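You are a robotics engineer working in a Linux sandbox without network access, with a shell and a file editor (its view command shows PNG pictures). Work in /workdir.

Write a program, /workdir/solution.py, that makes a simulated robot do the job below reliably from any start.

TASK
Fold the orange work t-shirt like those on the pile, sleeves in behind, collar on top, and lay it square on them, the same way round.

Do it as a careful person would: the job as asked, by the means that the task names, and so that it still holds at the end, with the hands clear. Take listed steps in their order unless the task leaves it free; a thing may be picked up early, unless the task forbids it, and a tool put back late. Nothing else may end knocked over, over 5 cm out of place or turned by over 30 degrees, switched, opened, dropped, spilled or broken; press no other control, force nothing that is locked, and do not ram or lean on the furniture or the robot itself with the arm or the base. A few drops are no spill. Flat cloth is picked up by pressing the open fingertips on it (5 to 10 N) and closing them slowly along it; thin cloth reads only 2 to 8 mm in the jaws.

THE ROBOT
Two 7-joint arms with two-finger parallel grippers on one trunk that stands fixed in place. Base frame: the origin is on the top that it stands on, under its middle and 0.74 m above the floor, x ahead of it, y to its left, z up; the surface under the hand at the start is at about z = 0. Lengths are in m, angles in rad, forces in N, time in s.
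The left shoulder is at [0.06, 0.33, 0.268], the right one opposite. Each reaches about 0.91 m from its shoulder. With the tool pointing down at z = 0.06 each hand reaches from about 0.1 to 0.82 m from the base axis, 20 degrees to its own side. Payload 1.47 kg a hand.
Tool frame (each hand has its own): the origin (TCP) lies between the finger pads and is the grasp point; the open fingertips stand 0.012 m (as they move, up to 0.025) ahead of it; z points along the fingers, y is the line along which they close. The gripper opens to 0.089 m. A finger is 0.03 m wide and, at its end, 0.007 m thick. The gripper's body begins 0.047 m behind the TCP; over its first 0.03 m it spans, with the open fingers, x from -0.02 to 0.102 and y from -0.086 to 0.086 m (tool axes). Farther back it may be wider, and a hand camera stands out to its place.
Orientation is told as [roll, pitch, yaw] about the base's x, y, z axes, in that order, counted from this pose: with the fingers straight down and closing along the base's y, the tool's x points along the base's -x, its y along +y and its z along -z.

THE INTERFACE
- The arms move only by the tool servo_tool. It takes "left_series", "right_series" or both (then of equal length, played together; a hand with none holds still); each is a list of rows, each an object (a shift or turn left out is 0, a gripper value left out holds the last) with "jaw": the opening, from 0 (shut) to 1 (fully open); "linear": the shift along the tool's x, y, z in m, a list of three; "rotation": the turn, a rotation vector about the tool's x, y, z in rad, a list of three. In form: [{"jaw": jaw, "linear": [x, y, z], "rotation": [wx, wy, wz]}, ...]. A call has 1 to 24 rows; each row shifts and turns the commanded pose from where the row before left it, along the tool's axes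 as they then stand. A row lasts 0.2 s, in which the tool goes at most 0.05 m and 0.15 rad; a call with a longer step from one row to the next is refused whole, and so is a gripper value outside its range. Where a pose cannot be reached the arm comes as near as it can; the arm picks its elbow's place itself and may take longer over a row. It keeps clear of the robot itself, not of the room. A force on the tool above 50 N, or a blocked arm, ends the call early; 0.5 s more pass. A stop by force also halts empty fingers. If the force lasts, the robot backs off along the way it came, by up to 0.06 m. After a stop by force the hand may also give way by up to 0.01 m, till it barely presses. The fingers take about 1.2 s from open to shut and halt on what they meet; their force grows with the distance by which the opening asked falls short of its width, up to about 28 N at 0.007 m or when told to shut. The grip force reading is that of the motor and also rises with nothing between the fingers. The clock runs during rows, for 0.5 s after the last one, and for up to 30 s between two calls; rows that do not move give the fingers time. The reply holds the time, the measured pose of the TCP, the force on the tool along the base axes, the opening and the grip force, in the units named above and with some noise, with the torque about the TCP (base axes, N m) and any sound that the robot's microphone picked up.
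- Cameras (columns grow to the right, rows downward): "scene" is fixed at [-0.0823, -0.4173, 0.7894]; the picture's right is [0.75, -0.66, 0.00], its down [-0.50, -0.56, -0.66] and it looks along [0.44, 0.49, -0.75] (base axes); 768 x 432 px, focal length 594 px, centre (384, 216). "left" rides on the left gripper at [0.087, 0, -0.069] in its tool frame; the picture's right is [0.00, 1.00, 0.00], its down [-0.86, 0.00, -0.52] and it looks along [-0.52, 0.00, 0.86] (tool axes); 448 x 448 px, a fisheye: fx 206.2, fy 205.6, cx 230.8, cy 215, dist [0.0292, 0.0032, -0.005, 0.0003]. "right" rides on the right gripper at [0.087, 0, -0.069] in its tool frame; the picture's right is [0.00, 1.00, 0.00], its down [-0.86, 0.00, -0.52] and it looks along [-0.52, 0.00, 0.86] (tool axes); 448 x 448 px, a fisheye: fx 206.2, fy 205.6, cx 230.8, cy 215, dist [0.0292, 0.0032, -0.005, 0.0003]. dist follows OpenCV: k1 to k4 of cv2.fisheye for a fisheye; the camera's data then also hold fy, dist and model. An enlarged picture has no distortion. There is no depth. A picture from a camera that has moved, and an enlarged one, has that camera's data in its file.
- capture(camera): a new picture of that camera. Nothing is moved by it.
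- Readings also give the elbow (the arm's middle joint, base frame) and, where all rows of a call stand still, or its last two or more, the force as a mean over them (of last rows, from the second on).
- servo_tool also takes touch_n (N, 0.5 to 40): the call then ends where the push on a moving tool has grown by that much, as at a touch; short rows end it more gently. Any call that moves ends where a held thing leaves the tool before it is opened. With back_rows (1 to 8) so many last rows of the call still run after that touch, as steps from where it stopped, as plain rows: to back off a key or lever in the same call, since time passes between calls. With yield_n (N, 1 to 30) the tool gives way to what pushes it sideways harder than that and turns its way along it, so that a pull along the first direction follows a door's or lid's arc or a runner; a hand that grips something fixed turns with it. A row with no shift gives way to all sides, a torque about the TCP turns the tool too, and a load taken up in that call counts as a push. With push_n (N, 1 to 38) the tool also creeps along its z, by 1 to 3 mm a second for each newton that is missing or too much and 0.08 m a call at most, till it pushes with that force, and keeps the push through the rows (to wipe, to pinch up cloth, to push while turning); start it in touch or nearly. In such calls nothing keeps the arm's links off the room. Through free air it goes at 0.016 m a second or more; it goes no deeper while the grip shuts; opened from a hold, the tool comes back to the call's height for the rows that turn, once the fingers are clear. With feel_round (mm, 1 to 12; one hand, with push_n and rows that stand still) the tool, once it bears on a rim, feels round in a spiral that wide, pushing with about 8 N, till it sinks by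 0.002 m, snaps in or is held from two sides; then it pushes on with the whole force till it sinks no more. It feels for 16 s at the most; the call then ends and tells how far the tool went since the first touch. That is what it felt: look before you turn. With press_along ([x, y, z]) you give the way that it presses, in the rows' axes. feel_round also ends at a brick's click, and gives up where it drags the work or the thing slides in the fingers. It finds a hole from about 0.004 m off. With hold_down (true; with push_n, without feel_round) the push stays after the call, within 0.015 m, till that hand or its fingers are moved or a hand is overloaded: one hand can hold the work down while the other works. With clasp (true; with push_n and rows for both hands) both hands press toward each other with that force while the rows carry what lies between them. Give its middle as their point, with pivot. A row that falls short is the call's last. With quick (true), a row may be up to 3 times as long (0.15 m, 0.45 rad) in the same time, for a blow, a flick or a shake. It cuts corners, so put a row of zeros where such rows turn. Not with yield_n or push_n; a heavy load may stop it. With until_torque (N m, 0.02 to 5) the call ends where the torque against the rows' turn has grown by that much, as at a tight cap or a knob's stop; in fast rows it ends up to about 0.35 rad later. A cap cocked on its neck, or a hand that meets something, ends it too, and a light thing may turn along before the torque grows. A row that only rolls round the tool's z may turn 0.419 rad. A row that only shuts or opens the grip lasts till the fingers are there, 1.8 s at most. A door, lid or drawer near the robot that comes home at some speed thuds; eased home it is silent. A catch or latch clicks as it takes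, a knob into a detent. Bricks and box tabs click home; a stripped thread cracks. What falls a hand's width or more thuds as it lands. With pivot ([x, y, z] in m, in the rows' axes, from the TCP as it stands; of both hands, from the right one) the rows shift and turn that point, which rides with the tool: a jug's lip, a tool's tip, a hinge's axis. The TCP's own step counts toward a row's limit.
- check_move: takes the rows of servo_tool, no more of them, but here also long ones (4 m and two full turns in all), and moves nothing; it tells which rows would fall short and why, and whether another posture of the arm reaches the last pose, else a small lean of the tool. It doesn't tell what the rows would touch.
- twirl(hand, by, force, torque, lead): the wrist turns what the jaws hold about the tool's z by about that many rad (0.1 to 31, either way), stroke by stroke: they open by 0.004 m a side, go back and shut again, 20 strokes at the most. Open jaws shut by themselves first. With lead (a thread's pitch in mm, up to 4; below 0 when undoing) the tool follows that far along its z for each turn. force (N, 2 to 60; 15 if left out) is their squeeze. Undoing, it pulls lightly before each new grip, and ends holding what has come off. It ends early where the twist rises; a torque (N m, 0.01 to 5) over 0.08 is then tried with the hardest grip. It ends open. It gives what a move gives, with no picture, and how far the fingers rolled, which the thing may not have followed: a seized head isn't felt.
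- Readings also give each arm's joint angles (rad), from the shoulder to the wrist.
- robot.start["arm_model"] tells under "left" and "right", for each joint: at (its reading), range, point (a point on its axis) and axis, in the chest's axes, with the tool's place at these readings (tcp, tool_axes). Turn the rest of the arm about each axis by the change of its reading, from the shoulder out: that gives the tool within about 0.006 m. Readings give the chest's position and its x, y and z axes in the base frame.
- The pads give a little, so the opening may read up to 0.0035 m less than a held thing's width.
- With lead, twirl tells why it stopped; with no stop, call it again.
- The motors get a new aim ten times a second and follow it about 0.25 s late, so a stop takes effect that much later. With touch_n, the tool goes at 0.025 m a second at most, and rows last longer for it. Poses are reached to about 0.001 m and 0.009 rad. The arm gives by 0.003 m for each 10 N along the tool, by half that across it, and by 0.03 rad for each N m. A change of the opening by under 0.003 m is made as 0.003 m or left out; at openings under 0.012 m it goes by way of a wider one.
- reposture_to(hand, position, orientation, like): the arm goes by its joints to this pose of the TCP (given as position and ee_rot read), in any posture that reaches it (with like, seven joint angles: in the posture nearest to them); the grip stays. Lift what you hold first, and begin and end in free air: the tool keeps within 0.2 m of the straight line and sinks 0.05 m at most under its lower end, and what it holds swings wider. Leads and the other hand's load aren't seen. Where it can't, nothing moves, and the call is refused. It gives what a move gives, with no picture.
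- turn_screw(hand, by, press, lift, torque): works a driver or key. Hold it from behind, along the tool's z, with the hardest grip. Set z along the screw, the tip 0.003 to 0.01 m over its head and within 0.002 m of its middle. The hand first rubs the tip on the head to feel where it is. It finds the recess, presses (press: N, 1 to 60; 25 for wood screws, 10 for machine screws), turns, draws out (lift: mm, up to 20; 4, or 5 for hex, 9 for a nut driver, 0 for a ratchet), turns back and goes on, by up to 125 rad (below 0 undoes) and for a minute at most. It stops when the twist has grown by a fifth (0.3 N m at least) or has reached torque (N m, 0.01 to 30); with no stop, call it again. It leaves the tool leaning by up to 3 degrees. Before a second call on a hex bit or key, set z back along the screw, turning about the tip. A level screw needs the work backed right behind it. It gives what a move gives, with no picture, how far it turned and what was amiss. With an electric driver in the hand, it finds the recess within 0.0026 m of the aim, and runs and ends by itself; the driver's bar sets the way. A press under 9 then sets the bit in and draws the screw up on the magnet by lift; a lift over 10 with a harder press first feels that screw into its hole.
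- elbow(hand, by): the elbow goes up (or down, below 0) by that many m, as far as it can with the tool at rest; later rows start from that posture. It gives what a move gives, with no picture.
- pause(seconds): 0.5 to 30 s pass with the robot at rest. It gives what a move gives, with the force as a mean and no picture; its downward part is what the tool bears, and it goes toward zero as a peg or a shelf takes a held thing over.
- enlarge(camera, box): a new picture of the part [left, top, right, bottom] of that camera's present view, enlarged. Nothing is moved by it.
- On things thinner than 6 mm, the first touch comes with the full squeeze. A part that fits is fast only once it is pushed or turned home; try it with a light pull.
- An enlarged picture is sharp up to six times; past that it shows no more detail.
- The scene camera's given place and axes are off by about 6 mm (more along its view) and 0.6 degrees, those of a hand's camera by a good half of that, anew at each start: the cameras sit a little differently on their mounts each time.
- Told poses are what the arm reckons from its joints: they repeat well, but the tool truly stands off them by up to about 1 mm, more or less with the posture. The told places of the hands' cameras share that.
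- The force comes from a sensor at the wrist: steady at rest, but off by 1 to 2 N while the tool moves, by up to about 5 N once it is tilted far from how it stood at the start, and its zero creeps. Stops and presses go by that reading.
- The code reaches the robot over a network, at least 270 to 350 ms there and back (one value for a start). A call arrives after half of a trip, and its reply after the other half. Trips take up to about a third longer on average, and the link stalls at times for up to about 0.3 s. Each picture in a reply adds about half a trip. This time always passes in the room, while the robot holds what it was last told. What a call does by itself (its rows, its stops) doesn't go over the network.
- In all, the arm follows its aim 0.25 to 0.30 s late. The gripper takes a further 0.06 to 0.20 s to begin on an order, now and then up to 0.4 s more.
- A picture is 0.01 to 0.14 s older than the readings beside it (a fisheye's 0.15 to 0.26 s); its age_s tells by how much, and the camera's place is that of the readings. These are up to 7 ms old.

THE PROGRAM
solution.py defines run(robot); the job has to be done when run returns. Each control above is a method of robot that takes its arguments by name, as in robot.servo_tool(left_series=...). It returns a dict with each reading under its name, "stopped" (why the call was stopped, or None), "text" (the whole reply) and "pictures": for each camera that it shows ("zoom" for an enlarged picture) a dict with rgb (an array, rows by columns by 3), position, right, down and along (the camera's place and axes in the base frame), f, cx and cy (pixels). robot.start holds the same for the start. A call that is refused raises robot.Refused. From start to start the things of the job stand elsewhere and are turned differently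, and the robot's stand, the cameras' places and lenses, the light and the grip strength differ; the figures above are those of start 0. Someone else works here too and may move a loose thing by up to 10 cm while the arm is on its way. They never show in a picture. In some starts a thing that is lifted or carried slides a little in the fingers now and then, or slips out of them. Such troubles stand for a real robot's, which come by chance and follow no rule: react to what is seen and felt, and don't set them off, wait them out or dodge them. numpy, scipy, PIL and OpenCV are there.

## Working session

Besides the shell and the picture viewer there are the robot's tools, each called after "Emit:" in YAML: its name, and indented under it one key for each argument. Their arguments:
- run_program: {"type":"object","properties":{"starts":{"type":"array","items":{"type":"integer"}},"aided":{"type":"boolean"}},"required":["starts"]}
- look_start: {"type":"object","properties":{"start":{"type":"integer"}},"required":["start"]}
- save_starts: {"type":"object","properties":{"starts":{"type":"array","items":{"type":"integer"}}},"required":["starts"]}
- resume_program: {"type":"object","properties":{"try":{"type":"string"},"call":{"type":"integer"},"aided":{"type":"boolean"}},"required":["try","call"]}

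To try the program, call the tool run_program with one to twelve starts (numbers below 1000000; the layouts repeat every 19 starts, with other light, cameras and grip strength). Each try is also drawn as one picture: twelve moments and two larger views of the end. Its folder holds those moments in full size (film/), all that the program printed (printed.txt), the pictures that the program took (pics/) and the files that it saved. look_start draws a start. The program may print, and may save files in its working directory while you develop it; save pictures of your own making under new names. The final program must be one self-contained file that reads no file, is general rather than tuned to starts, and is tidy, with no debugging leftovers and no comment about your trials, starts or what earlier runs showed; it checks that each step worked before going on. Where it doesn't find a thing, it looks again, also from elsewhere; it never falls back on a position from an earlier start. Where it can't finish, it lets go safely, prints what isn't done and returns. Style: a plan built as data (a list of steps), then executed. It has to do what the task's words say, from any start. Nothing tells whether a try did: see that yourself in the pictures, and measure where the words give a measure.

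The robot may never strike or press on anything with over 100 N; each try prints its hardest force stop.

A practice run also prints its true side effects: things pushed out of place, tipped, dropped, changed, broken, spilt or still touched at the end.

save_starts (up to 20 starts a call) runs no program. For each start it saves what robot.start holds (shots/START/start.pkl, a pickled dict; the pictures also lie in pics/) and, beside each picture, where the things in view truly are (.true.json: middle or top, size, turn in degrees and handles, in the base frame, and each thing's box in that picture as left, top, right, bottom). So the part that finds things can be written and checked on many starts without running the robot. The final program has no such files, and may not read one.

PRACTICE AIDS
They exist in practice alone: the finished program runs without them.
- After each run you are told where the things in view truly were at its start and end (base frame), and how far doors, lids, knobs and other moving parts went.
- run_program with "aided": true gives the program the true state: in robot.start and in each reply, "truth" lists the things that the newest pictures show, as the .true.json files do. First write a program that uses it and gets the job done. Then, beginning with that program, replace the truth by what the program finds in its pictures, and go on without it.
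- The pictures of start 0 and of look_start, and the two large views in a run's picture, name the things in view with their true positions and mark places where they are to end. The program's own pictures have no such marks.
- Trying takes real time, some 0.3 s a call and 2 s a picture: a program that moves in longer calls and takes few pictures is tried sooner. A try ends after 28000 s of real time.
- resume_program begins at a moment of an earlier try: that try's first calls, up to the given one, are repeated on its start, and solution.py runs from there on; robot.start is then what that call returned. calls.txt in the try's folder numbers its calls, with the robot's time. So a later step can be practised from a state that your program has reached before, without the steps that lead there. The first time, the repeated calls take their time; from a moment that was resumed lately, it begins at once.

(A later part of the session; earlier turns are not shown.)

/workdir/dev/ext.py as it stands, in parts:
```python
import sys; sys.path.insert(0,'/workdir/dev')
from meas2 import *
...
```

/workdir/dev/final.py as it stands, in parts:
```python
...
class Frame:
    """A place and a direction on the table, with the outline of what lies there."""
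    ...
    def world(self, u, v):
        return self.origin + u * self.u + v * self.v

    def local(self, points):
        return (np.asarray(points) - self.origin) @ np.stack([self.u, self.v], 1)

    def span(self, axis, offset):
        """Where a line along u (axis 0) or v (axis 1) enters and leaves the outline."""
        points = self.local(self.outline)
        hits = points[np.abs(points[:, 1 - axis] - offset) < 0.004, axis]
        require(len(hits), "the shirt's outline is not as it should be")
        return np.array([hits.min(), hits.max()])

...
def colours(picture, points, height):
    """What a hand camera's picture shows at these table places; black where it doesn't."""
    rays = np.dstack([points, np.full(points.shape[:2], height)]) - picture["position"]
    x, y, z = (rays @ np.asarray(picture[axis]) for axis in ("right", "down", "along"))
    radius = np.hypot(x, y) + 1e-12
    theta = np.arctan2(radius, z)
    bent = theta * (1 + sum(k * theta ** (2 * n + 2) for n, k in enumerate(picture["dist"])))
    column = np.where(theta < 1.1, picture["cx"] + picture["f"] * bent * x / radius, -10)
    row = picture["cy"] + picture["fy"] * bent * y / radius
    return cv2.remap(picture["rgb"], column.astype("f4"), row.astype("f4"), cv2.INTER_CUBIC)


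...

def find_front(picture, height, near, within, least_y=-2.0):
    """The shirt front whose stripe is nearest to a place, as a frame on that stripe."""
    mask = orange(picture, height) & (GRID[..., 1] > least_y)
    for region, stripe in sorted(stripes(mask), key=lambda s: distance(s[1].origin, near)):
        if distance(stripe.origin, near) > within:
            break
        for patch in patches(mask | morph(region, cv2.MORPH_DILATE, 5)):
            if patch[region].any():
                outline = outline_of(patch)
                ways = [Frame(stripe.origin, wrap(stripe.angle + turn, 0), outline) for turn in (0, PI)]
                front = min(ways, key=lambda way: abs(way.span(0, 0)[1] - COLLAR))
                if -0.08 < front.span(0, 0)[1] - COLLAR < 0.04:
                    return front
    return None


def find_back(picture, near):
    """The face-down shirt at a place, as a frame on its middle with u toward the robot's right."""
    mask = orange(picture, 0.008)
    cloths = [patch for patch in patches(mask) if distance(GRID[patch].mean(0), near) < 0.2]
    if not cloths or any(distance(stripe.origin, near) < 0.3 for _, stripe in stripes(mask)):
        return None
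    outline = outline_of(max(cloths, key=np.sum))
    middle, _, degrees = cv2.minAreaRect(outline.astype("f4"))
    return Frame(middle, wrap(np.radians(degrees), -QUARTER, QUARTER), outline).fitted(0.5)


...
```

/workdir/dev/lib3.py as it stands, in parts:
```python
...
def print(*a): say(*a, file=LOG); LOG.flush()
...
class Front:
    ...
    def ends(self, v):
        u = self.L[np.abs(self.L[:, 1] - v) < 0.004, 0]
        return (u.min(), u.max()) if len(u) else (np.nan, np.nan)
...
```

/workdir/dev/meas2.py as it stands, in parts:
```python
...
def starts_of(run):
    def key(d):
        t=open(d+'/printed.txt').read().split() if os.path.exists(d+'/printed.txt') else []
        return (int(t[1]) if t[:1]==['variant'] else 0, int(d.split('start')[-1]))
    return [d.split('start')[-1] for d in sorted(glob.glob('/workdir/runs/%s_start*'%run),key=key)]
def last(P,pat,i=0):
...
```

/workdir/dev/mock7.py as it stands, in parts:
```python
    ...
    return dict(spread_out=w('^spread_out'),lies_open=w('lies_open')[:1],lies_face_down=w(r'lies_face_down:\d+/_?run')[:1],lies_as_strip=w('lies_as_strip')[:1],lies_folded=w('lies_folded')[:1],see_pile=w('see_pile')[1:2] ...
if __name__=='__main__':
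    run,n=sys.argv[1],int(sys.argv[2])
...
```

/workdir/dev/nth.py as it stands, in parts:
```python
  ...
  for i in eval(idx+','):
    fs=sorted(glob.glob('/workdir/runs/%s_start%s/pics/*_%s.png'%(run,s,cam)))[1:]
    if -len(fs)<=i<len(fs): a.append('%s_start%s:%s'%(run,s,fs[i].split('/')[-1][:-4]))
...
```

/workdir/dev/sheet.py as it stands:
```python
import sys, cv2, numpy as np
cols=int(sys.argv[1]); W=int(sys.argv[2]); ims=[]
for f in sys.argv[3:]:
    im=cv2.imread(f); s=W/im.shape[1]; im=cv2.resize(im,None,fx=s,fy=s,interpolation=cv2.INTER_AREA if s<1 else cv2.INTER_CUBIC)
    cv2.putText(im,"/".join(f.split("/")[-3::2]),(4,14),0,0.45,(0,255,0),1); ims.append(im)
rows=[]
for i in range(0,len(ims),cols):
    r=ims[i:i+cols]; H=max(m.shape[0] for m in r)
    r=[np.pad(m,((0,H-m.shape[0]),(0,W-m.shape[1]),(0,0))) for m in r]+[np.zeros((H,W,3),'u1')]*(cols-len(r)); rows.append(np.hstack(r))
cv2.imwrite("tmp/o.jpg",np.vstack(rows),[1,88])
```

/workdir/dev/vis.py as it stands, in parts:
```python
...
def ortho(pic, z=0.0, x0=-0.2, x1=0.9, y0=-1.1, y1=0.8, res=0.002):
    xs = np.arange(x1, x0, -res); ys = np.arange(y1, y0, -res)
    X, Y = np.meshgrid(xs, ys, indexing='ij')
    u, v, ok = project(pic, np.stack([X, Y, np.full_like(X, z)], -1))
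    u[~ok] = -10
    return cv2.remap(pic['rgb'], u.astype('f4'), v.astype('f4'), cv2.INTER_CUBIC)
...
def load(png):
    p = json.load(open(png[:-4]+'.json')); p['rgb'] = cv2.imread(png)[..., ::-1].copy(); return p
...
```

View /workdir/runs/040_start1142/film.png

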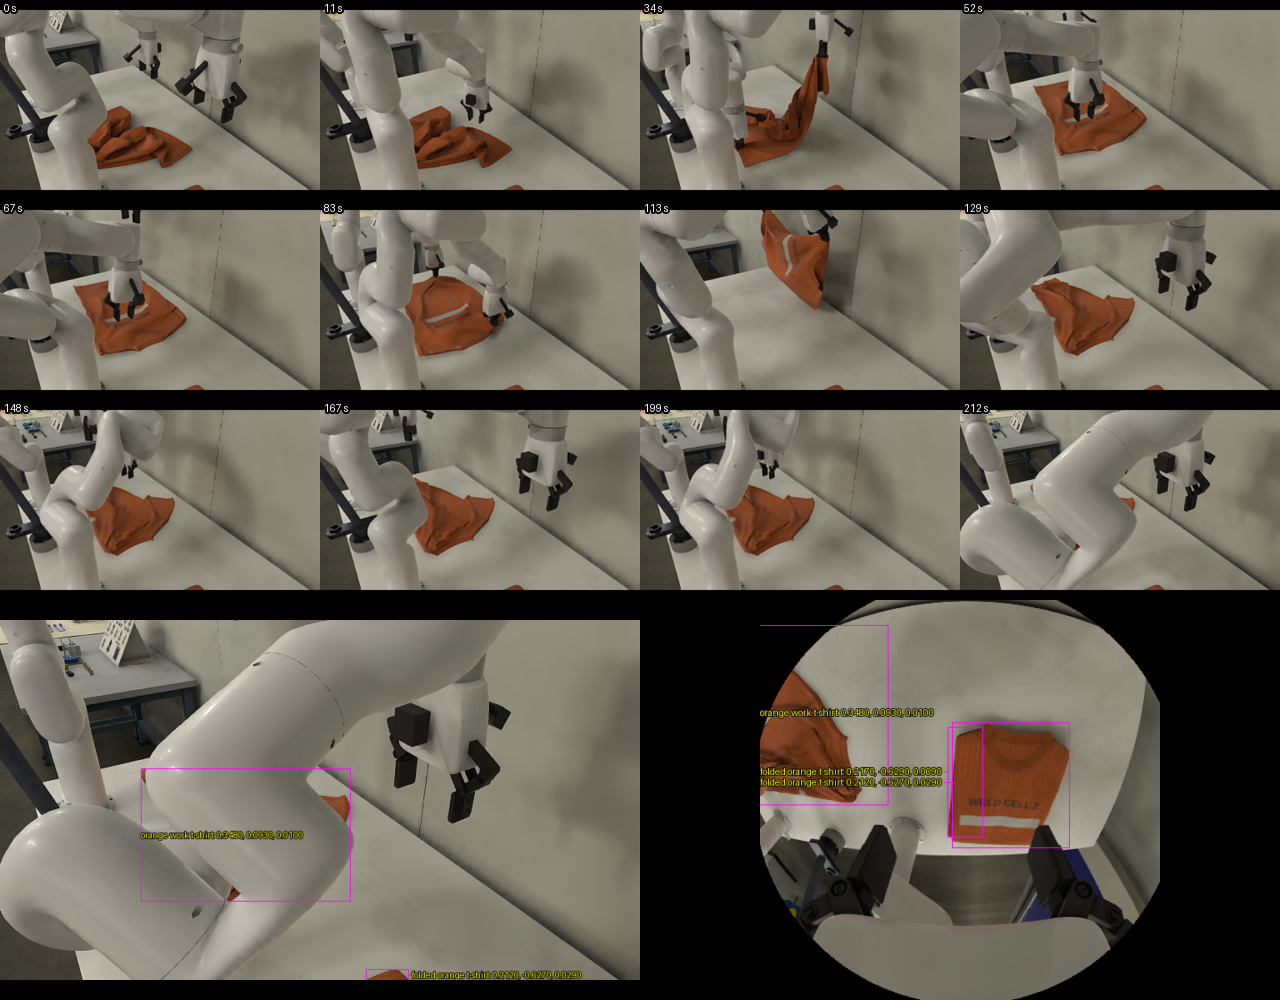

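```bash
cd /workdir; cat runs/040_start1142/calls.txt | sed -n 15,50p | tr '\n' ';'; echo; cat runs/040_start1143/calls.txt | sed -n 15,40p | tr '\n' ';'; ls runs/040_start1142/film runs/040_start1142/pics | grep -v json | tr '\n' ' '; python3 dev/sheet.py 4 440 $(ls runs/040_start1142/pics/*.png | sed -n 8,15p) $(ls runs/040_start1142/film/*.png | sed -n 5,8p)
```

```text
15 42.9 s servo_tool;16 46.6 s servo_tool;17 52.2 s servo_tool;18 54.9 s servo_tool;19 55.2 s capture;20 61.4 s servo_tool;21 61.7 s capture;22 67.1 s servo_tool;23 67.4 s capture;24 71.4 s servo_tool;25 71.7 s capture;26 72.2 s capture;27 74.1 s servo_tool;28 82.6 s servo_tool;29 84.8 s servo_tool;30 86.6 s servo_tool;31 95.0 s servo_tool;32 97.5 s servo_tool;33 100.0 s servo_tool;34 105.4 s servo_tool;35 109.4 s servo_tool;36 113.2 s servo_tool;37 117.0 s servo_tool;38 121.7 s servo_tool;39 123.7 s servo_tool;40 124.0 s capture;41 125.4 s servo_tool;42 128.0 s servo_tool;43 129.4 s servo_tool;44 129.7 s capture;45 130.9 s servo_tool;46 131.2 s capture;47 132.9 s servo_tool;48 133.2 s capture;49 135.2 s servo_tool;50 135.4 s capture;
15 43.2 s servo_tool;16 47.0 s servo_tool;17 51.3 s servo_tool;18 53.4 s servo_tool;19 53.7 s capture;20 59.2 s servo_tool;21 59.5 s capture;22 65.0 s servo_tool;23 65.3 s capture;24 69.5 s servo_tool;25 69.8 s capture;26 70.3 s capture;27 72.4 s servo_tool;28 77.7 s servo_tool;29 81.8 s servo_tool;30 86.5 s servo_tool;31 90.6 s servo_tool;32 95.9 s servo_tool;33 98.1 s servo_tool;34 98.4 s capture;35 101.4 s reposture_to;36 106.1 s servo_tool;37 106.4 s capture;38 106.9 s capture;39 108.9 s servo_tool;40 117.0 s servo_tool;runs/040_start1142/film: 00_0s.png 01_11s.png 02_34s.png 03_52s.png 04_67s.png 05_83s.png 06_113s.png 07_129s.png 08_148s.png 09_167s.png 10_199s.png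 11_212s.png  runs/040_start1142/pics: 000_left.png 000_right.png 000_scene.png 003_left.png 007_right.png 012_left.png 015_left.png 026_left.png 029_left.png 032_left.png 034_left.png 035_right.png 055_left.png 060_left.png 062_left.png 064_left.png 066_left.png 070_left.png 078_left.png 080_left.png 082_left.png 084_left.png 086_left.png 094_left.png 096_left.png 098_left.png 102_left.png 104_left.png 111_left.png 113_left.png 116_left.png 
```

View /workdir/tmp/o.jpg

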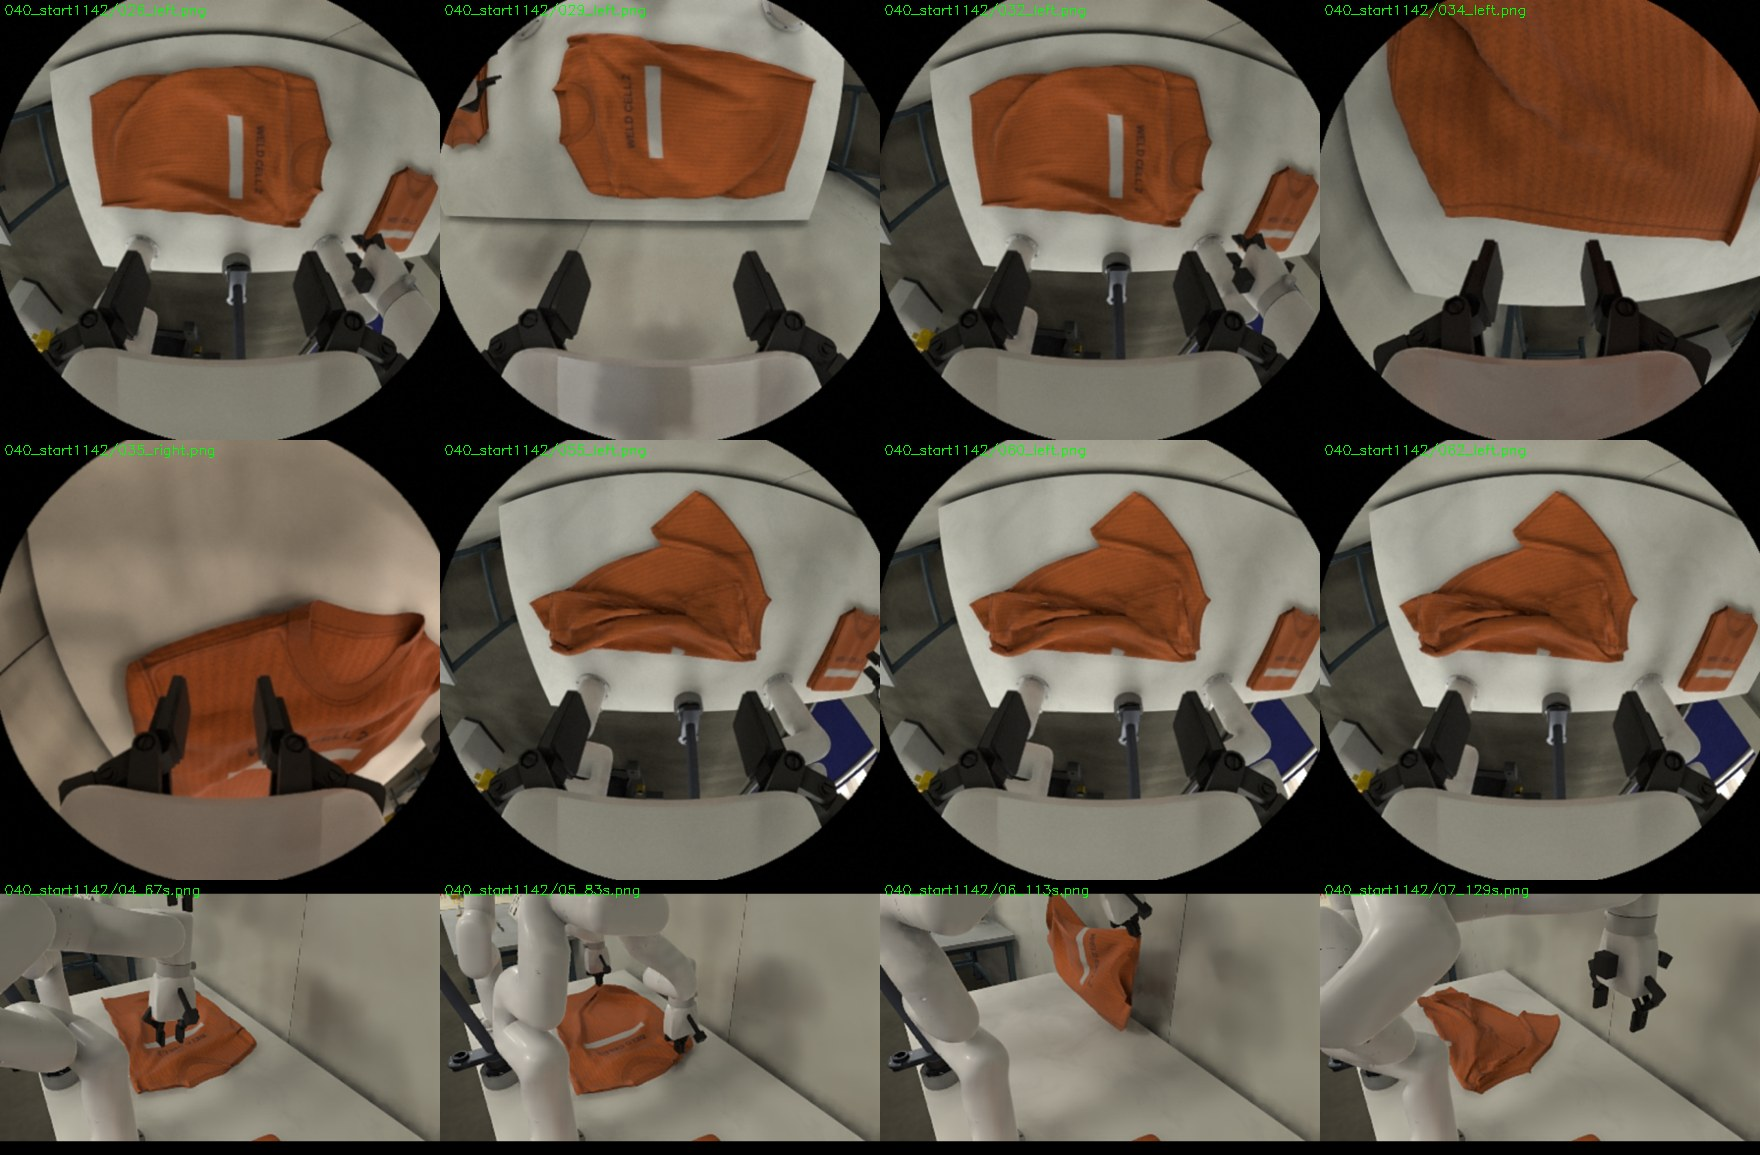

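```bash
cd /workdir; cat > dev/un.py <<'EOF'
# viewers for unaided runs
import sys, glob, re, json, numpy as np, cv2
sys.path.insert(0,'/workdir/dev'); import vis
def runs(run): return sorted(glob.glob('/workdir/runs/%s_start*'%run), key=lambda d:int(d.split('start')[-1]))
def pics(d,cam): return [f for f in sorted(glob.glob(d+'/pics/*_%s.png'%cam))]
def tile(ims,cols):
    H=max(m.shape[0] for m in ims); W=max(m.shape[1] for m in ims)
    ims=[np.pad(m,((0,H-m.shape[0]),(0,W-m.shape[1]),(0,0))) for m in ims]
    ims+= [np.zeros_like(ims[0])]*(-len(ims)%cols)
    cv2.imwrite('/workdir/tmp/o.jpg',np.vstack([np.hstack(ims[i:i+cols]) for i in range(0,len(ims),cols)])[...,::-1],[1,88])
if __name__=='__main__':
    run,cam,idx,cols=sys.argv[1],sys.argv[2],int(sys.argv[3]),int(sys.argv[4]); x0,x1,y0,y1,res=map(float,sys.argv[5].split(','))
    ims=[]
    for d in runs(run):
        P=pics(d,cam)
        if idx>=len(P): continue
        im=vis.ortho(vis.load(P[idx]),0.005,x0,x1,y0,y1,res); im=np.ascontiguousarray(np.clip(im*1.35,0,255).astype('u1'))
        cv2.putText(im,d.split('/')[-1]+' '+P[idx][-12:-4],(4,14),0,0.45,(0,255,0),1); ims.append(im)
    tile(ims,cols)
EOF
python3 dev/un.py 040 left 4 4 0.05,0.7,-0.32,0.52,0.0019
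```

```text
(no output)
```

View /workdir/tmp/o.jpg

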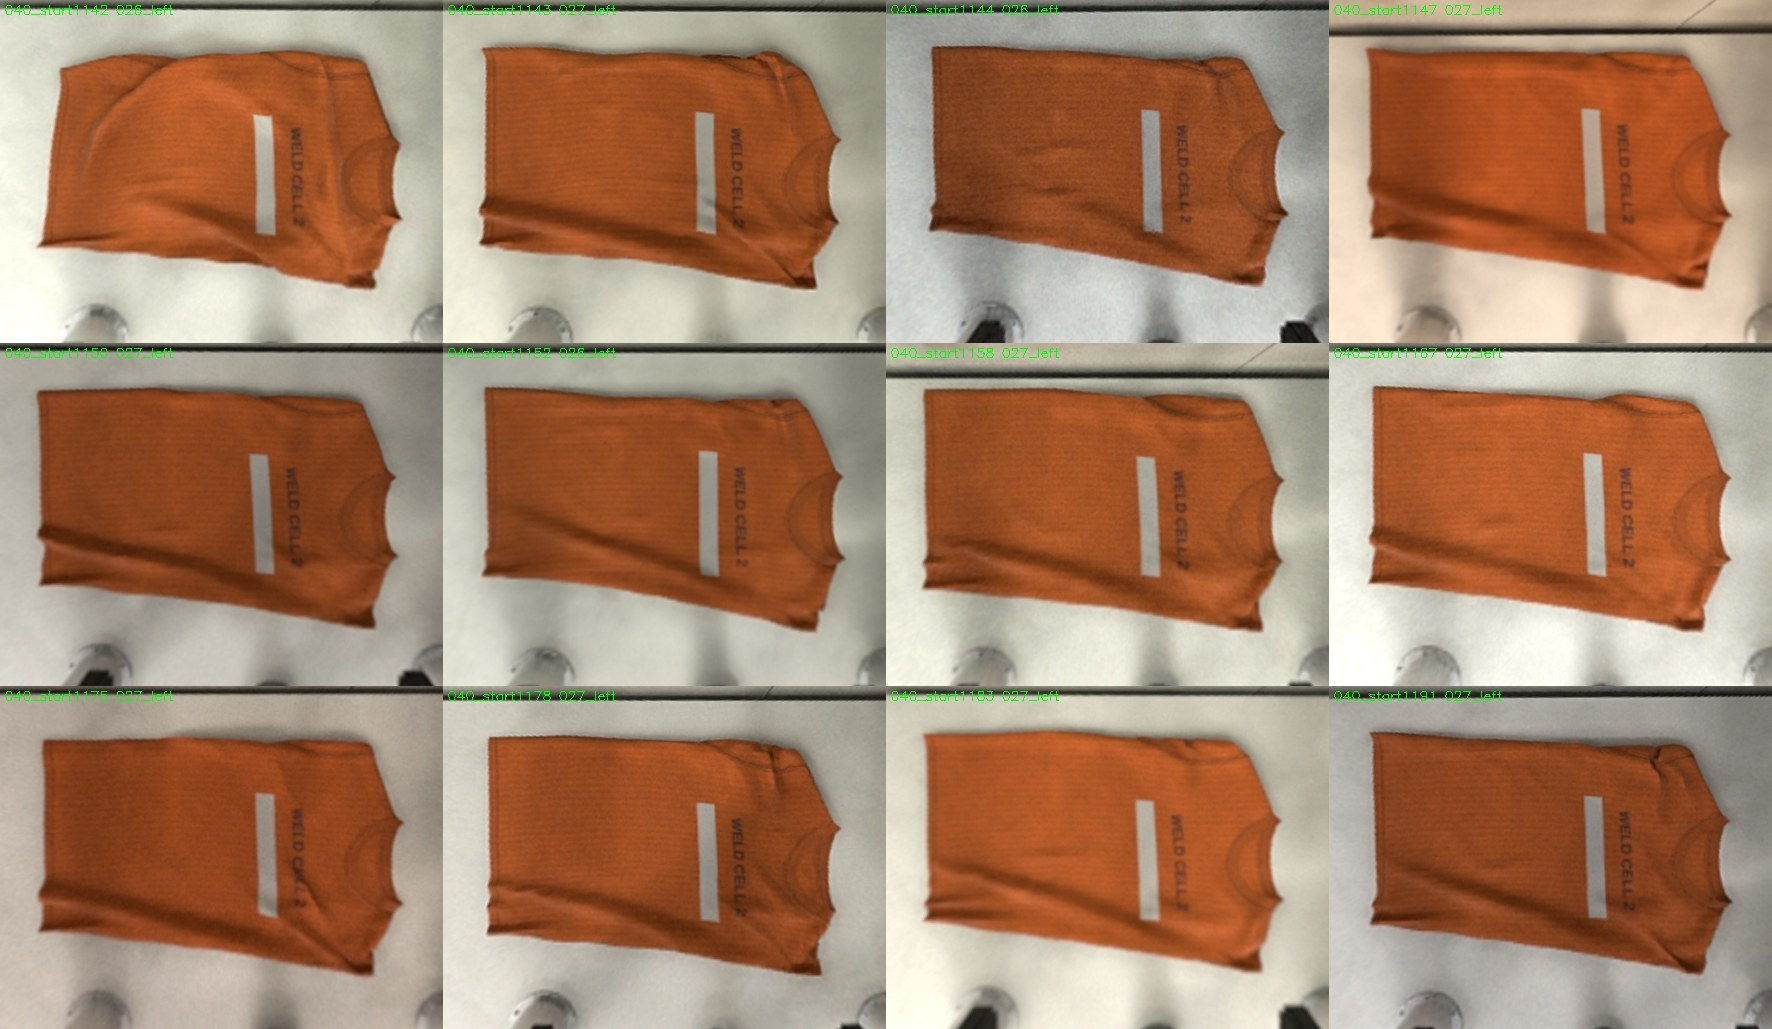

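```bash
cd /workdir; cat > dev/fin.py <<'EOF'
# measures the finished stacks of an unaided batch; ends.json: start -> [x, y, turn] of the pile's top shirt at the end
import sys; sys.path.insert(0,'/workdir/dev')
from un import *
import runpy
S=runpy.run_path('/workdir/dev/final.py'); Frame=S['Frame']
run=sys.argv[1]; E=json.load(open('/workdir/dev/ends_%s.json'%run)); ims=[]
for d in runs(run):
    s=d.split('start')[-1]
    if s not in E: continue
    P=[vis.load(f) for f in pics(d,'right')]
    yaw=lambda p: np.arctan2(p['right'][1],p['right'][0])+np.pi/2+np.pi   # hand's yaw
    k=next(i for i in range(len(P)-1) if P[i]['position'][2]>0.45 and P[i+1]['position'][2]>0.45 and np.dot(P[i]['right'],P[i+1]['right'])<-0.9)
    near=np.array(E[s][:2]); a,b=[S['find_front'](P[i],0.036,near,0.26) for i in (k,k+1)]
    err=(a.origin-b.origin)/2
    p=dict(P[-1]); p['position']=np.array(p['position'])-np.r_[err,0]
    pile=Frame(near,np.radians(E[s][2]+90))
    res=0.001; u,v=np.meshgrid(np.arange(0.25,-0.25,-res),np.arange(0.21,-0.21,-res),indexing='ij'); pts=pile.world(u[...,None],v[...,None])
    im=np.ascontiguousarray(S['colours'](p,pts,0.055)); m=S['orange'](p,0.055,pts)
    m=S['ndimage'].binary_fill_holes(S['morph'](m,cv2.MORPH_CLOSE,45)); m=S['morph'](m,cv2.MORPH_OPEN,3)
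    lab,n=S['ndimage'].label(m); m=lab==lab[250,210]
    f=S['find_front'](p,0.055,near,0.26)
    W=lambda uu:(v[np.abs(u-uu)<0.003].reshape(-1,u.shape[1])[0][m[int((0.25-uu)/res)]][[0,-1]]*1000).round().astype(int).tolist()
    im=np.clip(im*(190/np.percentile(im[...,0][m],70)),0,255).astype('u1')
    for t,c in ((0,(0,255,0)),(0.025,(0,200,255))):
        cv2.rectangle(im,(int((0.21-0.143-t)/res),int((0.25-0.186-t)/res)),(int((0.21+0.143+t)/res),int((0.25+0.186+t)/res)),c,1)
    print(s,'cam err',(err*1000).round(),'u %d..%d v %d..%d'%tuple(1000*x for x in (u[m].min(),u[m].max(),v[m].min(),v[m].max())),'at u=-.15',W(-0.15),'0',W(0),'.12',W(0.12),'stripe',(pile.local(f.origin)*1000).round(),'%.1f'%np.degrees(f.angle-pile.angle))
    cv2.putText(im,s,(4,14),0,0.5,(255,255,0),1); ims.append(im)
tile(ims,4)
EOF
cat > dev/ends_040.json <<'EOF'
{"1143":[0.208,-0.586,-94],"1144":[0.308,-0.687,-83],"1147":[0.226,-0.593,-82],"1150":[0.171,-0.571,-92],"1152":[0.294,-0.665,-98],"1158":[0.207,-0.598,-91],"1167":[0.249,-0.68,-105],"1175":[0.314,-0.625,-83],"1178":[0.266,-0.588,-106],"1183":[0.307,-0.7,-91],"1191":[0.299,-0.674,-108]}
EOF
python3 dev/fin.py 040
```

```text
1143 cam err [4. 7.] u -188..175 v -152..147 at u=-.15 [124, -139] 0 [133, -145] .12 [145, -152] stripe [-87.  -0.] -1.0
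1144 cam err [-1.  4.] u -182..194 v -151..145 at u=-.15 [135, -136] 0 [140, -144] .12 [145, -145] stripe [-66.  13.] -0.1
1147 cam err [2. 2.] u -191..177 v -143..152 at u=-.15 [136, -132] 0 [145, -140] .12 [153, -138] stripe [-89.  21.] -1.6
1150 cam err [-3. -0.] u -205..179 v -149..141 at u=-.15 [131, -129] 0 [139, -143] .12 [134, -149] stripe [-79.  10.] -7.1
1152 cam err [ 0. -1.] u -217..174 v -169..130 at u=-.15 [125, -148] 0 [127, -165] .12 [131, -151] stripe [-106.   -9.] -6.8
1158 cam err [-0.  4.] u -184..180 v -149..136 at u=-.15 [120, -134] 0 [129, -147] .12 [137, -143] stripe [-80.   2.] -2.1
1167 cam err [-4. -2.] u -199..176 v -161..131 at u=-.15 [125, -133] 0 [128, -147] .12 [132, -152] stripe [-93.  -4.] -7.1
1175 cam err [4. 2.] u -189..183 v -139..149 at u=-.15 [124, -137] 0 [138, -139] .12 [149, -136] stripe [-76.  16.] -1.3
1178 cam err [2. 4.] u -188..187 v -153..152 at u=-.15 [135, -137] 0 [150, -141] .12 [141, -152] stripe [-76.   5.] -4.2
1183 cam err [-2.  5.] u -180..184 v -169..141 at u=-.15 [124, -136] 0 [131, -154] .12 [142, -168] stripe [-74.   4.] -3.9
1191 cam err [1. 4.] u -201..195 v -160..146 at u=-.15 [133, -129] 0 [138, -150] .12 [146, -158] stripe [-70.   2.] -5.3
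```

View /workdir/tmp/o.jpg

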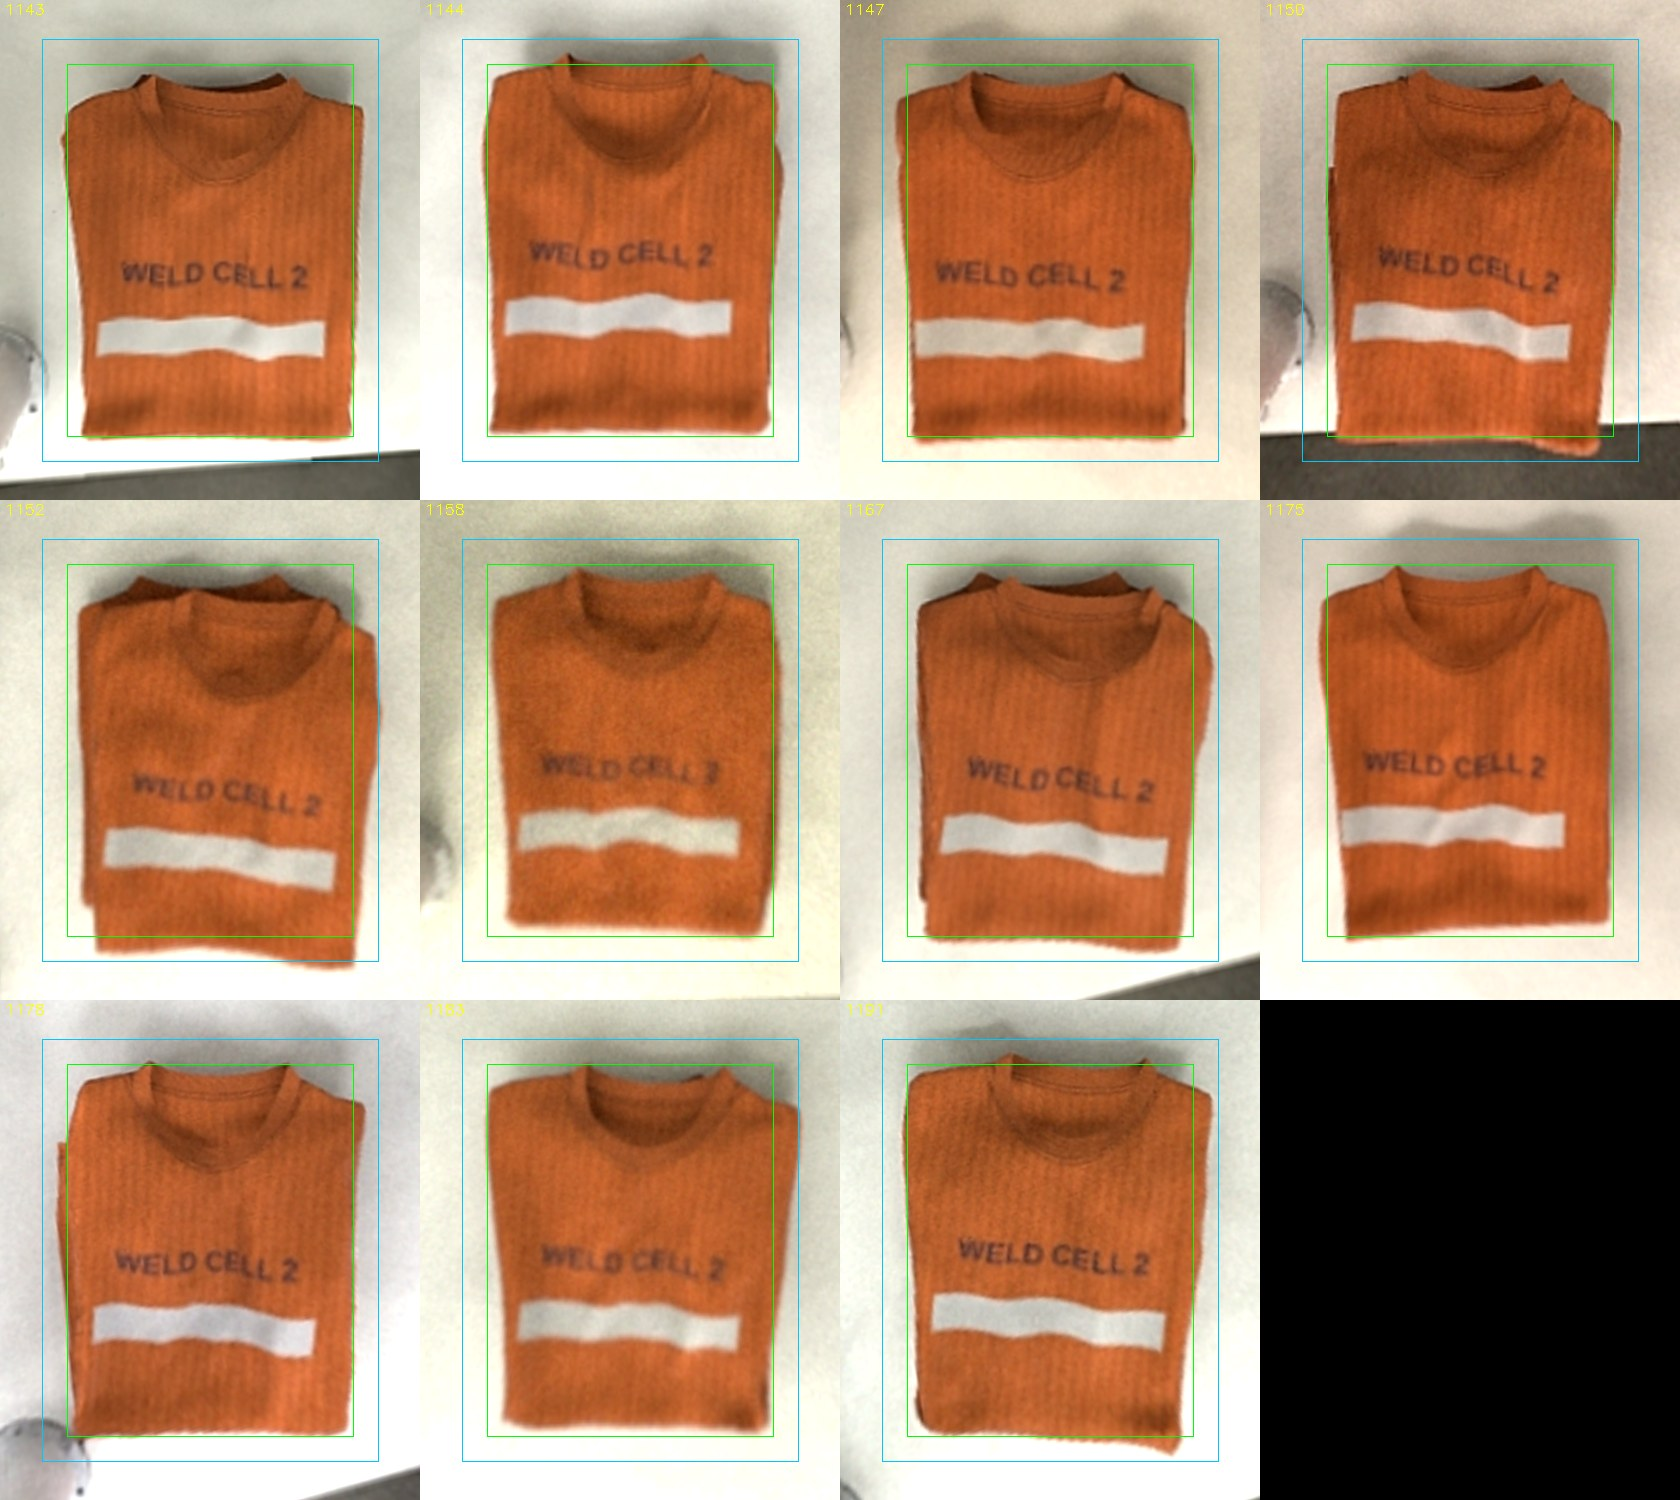

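```bash
cd /workdir; cat > dev/pre.py <<'EOF'
import sys; sys.path.insert(0,'/workdir/dev')
from un import *
import runpy
S=runpy.run_path('/workdir/dev/final.py'); Frame=S['Frame']
def lefts(d):
    out=[]
    for f in pics(d,'left'):
        p=vis.load(f); out.append((f,p))
    return out
def line(fr,axis,offs,end):
    pts=np.array([(o,fr.span(axis,o)[end]) for o in offs]); k,b=np.polyfit(pts[:,0],pts[:,1],1); return k,b
if __name__=='__main__':
  ims=[]
  for d in runs(sys.argv[1]):
    L=[(f,p) for f,p in lefts(d) if p['position'][2]>0.45]
    st=[S['find_back'](p,(0.38,0.09)) for f,p in L if abs(p['position'][1]-0.08)<0.01]
    F=[(f,p) for f,p in L if abs(p['position'][1]-0.17)<0.01]
    if len(st)<2 or not F: continue
    f,p=F[0]; fr=S['find_front'](p,0.018,(0.36,0.11),0.16)
    if fr is None: continue
    lo,hi=fr.span(1,fr.span(0,0)[0]+0.04); mid=(lo+hi)/2
    kc,bc=line(fr,0,mid+np.linspace(-0.1,0.1,11),0)
    kr,br=line(fr,1,np.linspace(-0.07,0.15,12),0); kl,bl=line(fr,1,np.linspace(-0.07,0.15,12),1)
    print(d[-4:],'strip %.1f stripe %.1f crease(rel) %.1f right side %.1f left side %.1f'%(np.degrees(st[1].angle)+180,np.degrees(fr.angle),-np.degrees(kc),np.degrees(kr),np.degrees(kl)),'crease u %.0f mid %.0f w %.0f top %.0f neck %.0f'%(bc*1e3,mid*1e3,(hi-lo)*1e3,fr.local(fr.outline)[:,0].max()*1e3,S['neck_of'](fr)*1e3))
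    res=0.001; u,v=np.meshgrid(np.arange(0.33,-0.17,-res),np.arange(0.21,-0.21,-res),indexing='ij'); pts=fr.world(u[...,None],v[...,None])
    im=S['colours'](p,pts,0.018); im=np.ascontiguousarray(np.clip(im*(190/np.percentile(im[150:250,150:250,0],70)),0,255).astype('u1'))
    cv2.rectangle(im,(210-143,330-266),(210+143,330+106),(0,255,0),1); cv2.putText(im,d[-4:],(4,14),0,0.5,(255,255,0),1); ims.append(im)
  tile(ims,4)
EOF
python3 dev/pre.py 040
```

```text
1143 strip 84.9 stripe 84.7 crease(rel) -0.7 right side 1.3 left side 1.4 crease u -108 mid -7 w 272 top 246 neck -16
1144 strip 85.3 stripe 84.2 crease(rel) 1.3 right side 2.6 left side 2.4 crease u -116 mid -21 w 274 top 235 neck 9
1147 strip 86.5 stripe 83.3 crease(rel) 4.0 right side 7.1 left side 4.6 crease u -105 mid -22 w 269 top 227 neck 4
1150 strip 84.7 stripe 77.2 crease(rel) 4.4 right side 8.2 left side 6.8 crease u -118 mid -24 w 270 top 218 neck 4
1152 strip 85.3 stripe 81.4 crease(rel) 2.5 right side 4.3 left side 1.1 crease u -106 mid -16 w 272 top 254 neck -16
1158 strip 85.4 stripe 82.4 crease(rel) 2.7 right side 3.7 left side 4.2 crease u -108 mid -17 w 268 top 231 neck -2
1167 strip 84.9 stripe 81.2 crease(rel) 2.8 right side 5.0 left side 2.6 crease u -107 mid -14 w 272 top 243 neck -9
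1175 strip 85.6 stripe 78.0 crease(rel) 6.2 right side 7.5 left side 9.2 crease u -108 mid -31 w 270 top 233 neck -6
1178 strip 84.6 stripe 81.2 crease(rel) 2.4 right side 5.4 left side 6.3 crease u -111 mid -19 w 276 top 243 neck -36
1183 strip 86.1 stripe 84.3 crease(rel) 1.7 right side 4.3 left side 2.3 crease u -114 mid -16 w 272 top 241 neck -19
1191 strip 85.9 stripe 84.9 crease(rel) 0.6 right side 1.5 left side 0.8 crease u -127 mid -9 w 266 top 251 neck 7
```

View /workdir/tmp/o.jpg

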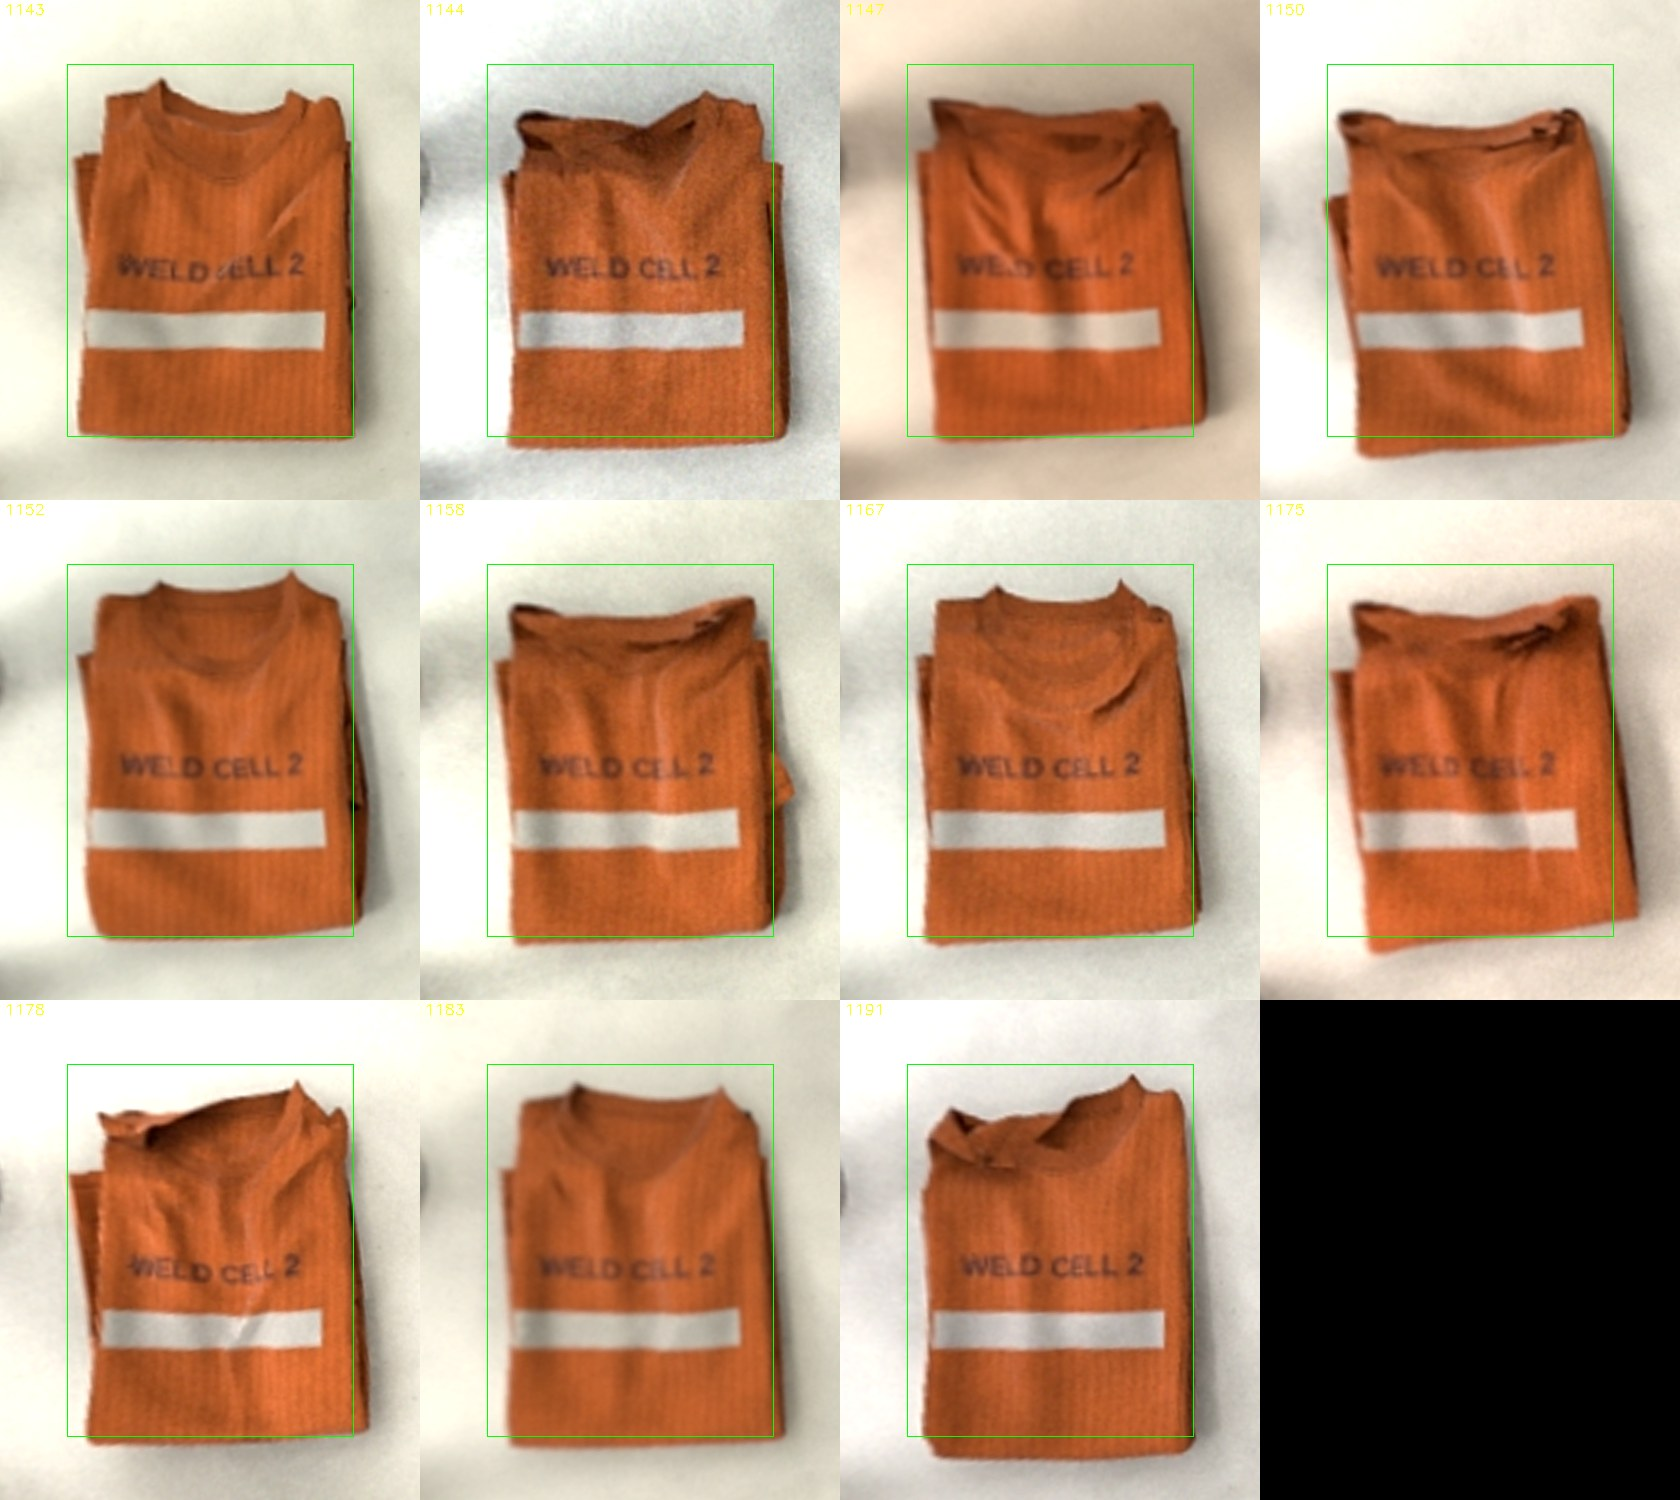

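```bash
cd /workdir; python3 - <<'EOF'
import cv2, numpy as np, sys
sys.path.insert(0,'dev'); import vis
d='runs/040_start1142/'
ims=[cv2.imread(d+'film/'+f) for f in ('02_34s.png','03_52s.png','05_83s.png','06_113s.png')]
print(ims[0].shape)
h,w=ims[0].shape[:2]
ims=[cv2.resize(m[:int(h*0.85),int(w*0.15):int(w*0.75)],(800,638),interpolation=cv2.INTER_CUBIC) for m in ims]
o=[vis.ortho(vis.load(d+'pics/'+f),0.005,0.02,0.72,-0.33,0.55,0.0011)[:638,:800,::-1] for f in ('012_left.png','055_left.png')]
o=[np.pad(m,((0,638-m.shape[0]),(0,800-m.shape[1]),(0,0))) for m in o]
cv2.imwrite('tmp/o.jpg',np.clip(1.3*np.vstack([np.hstack([o[0],ims[0]]),np.hstack(ims[2:]),np.hstack([o[1],ims[1]])]),0,255).astype('u1'))
EOF
```

```text
(400, 640, 3)
```

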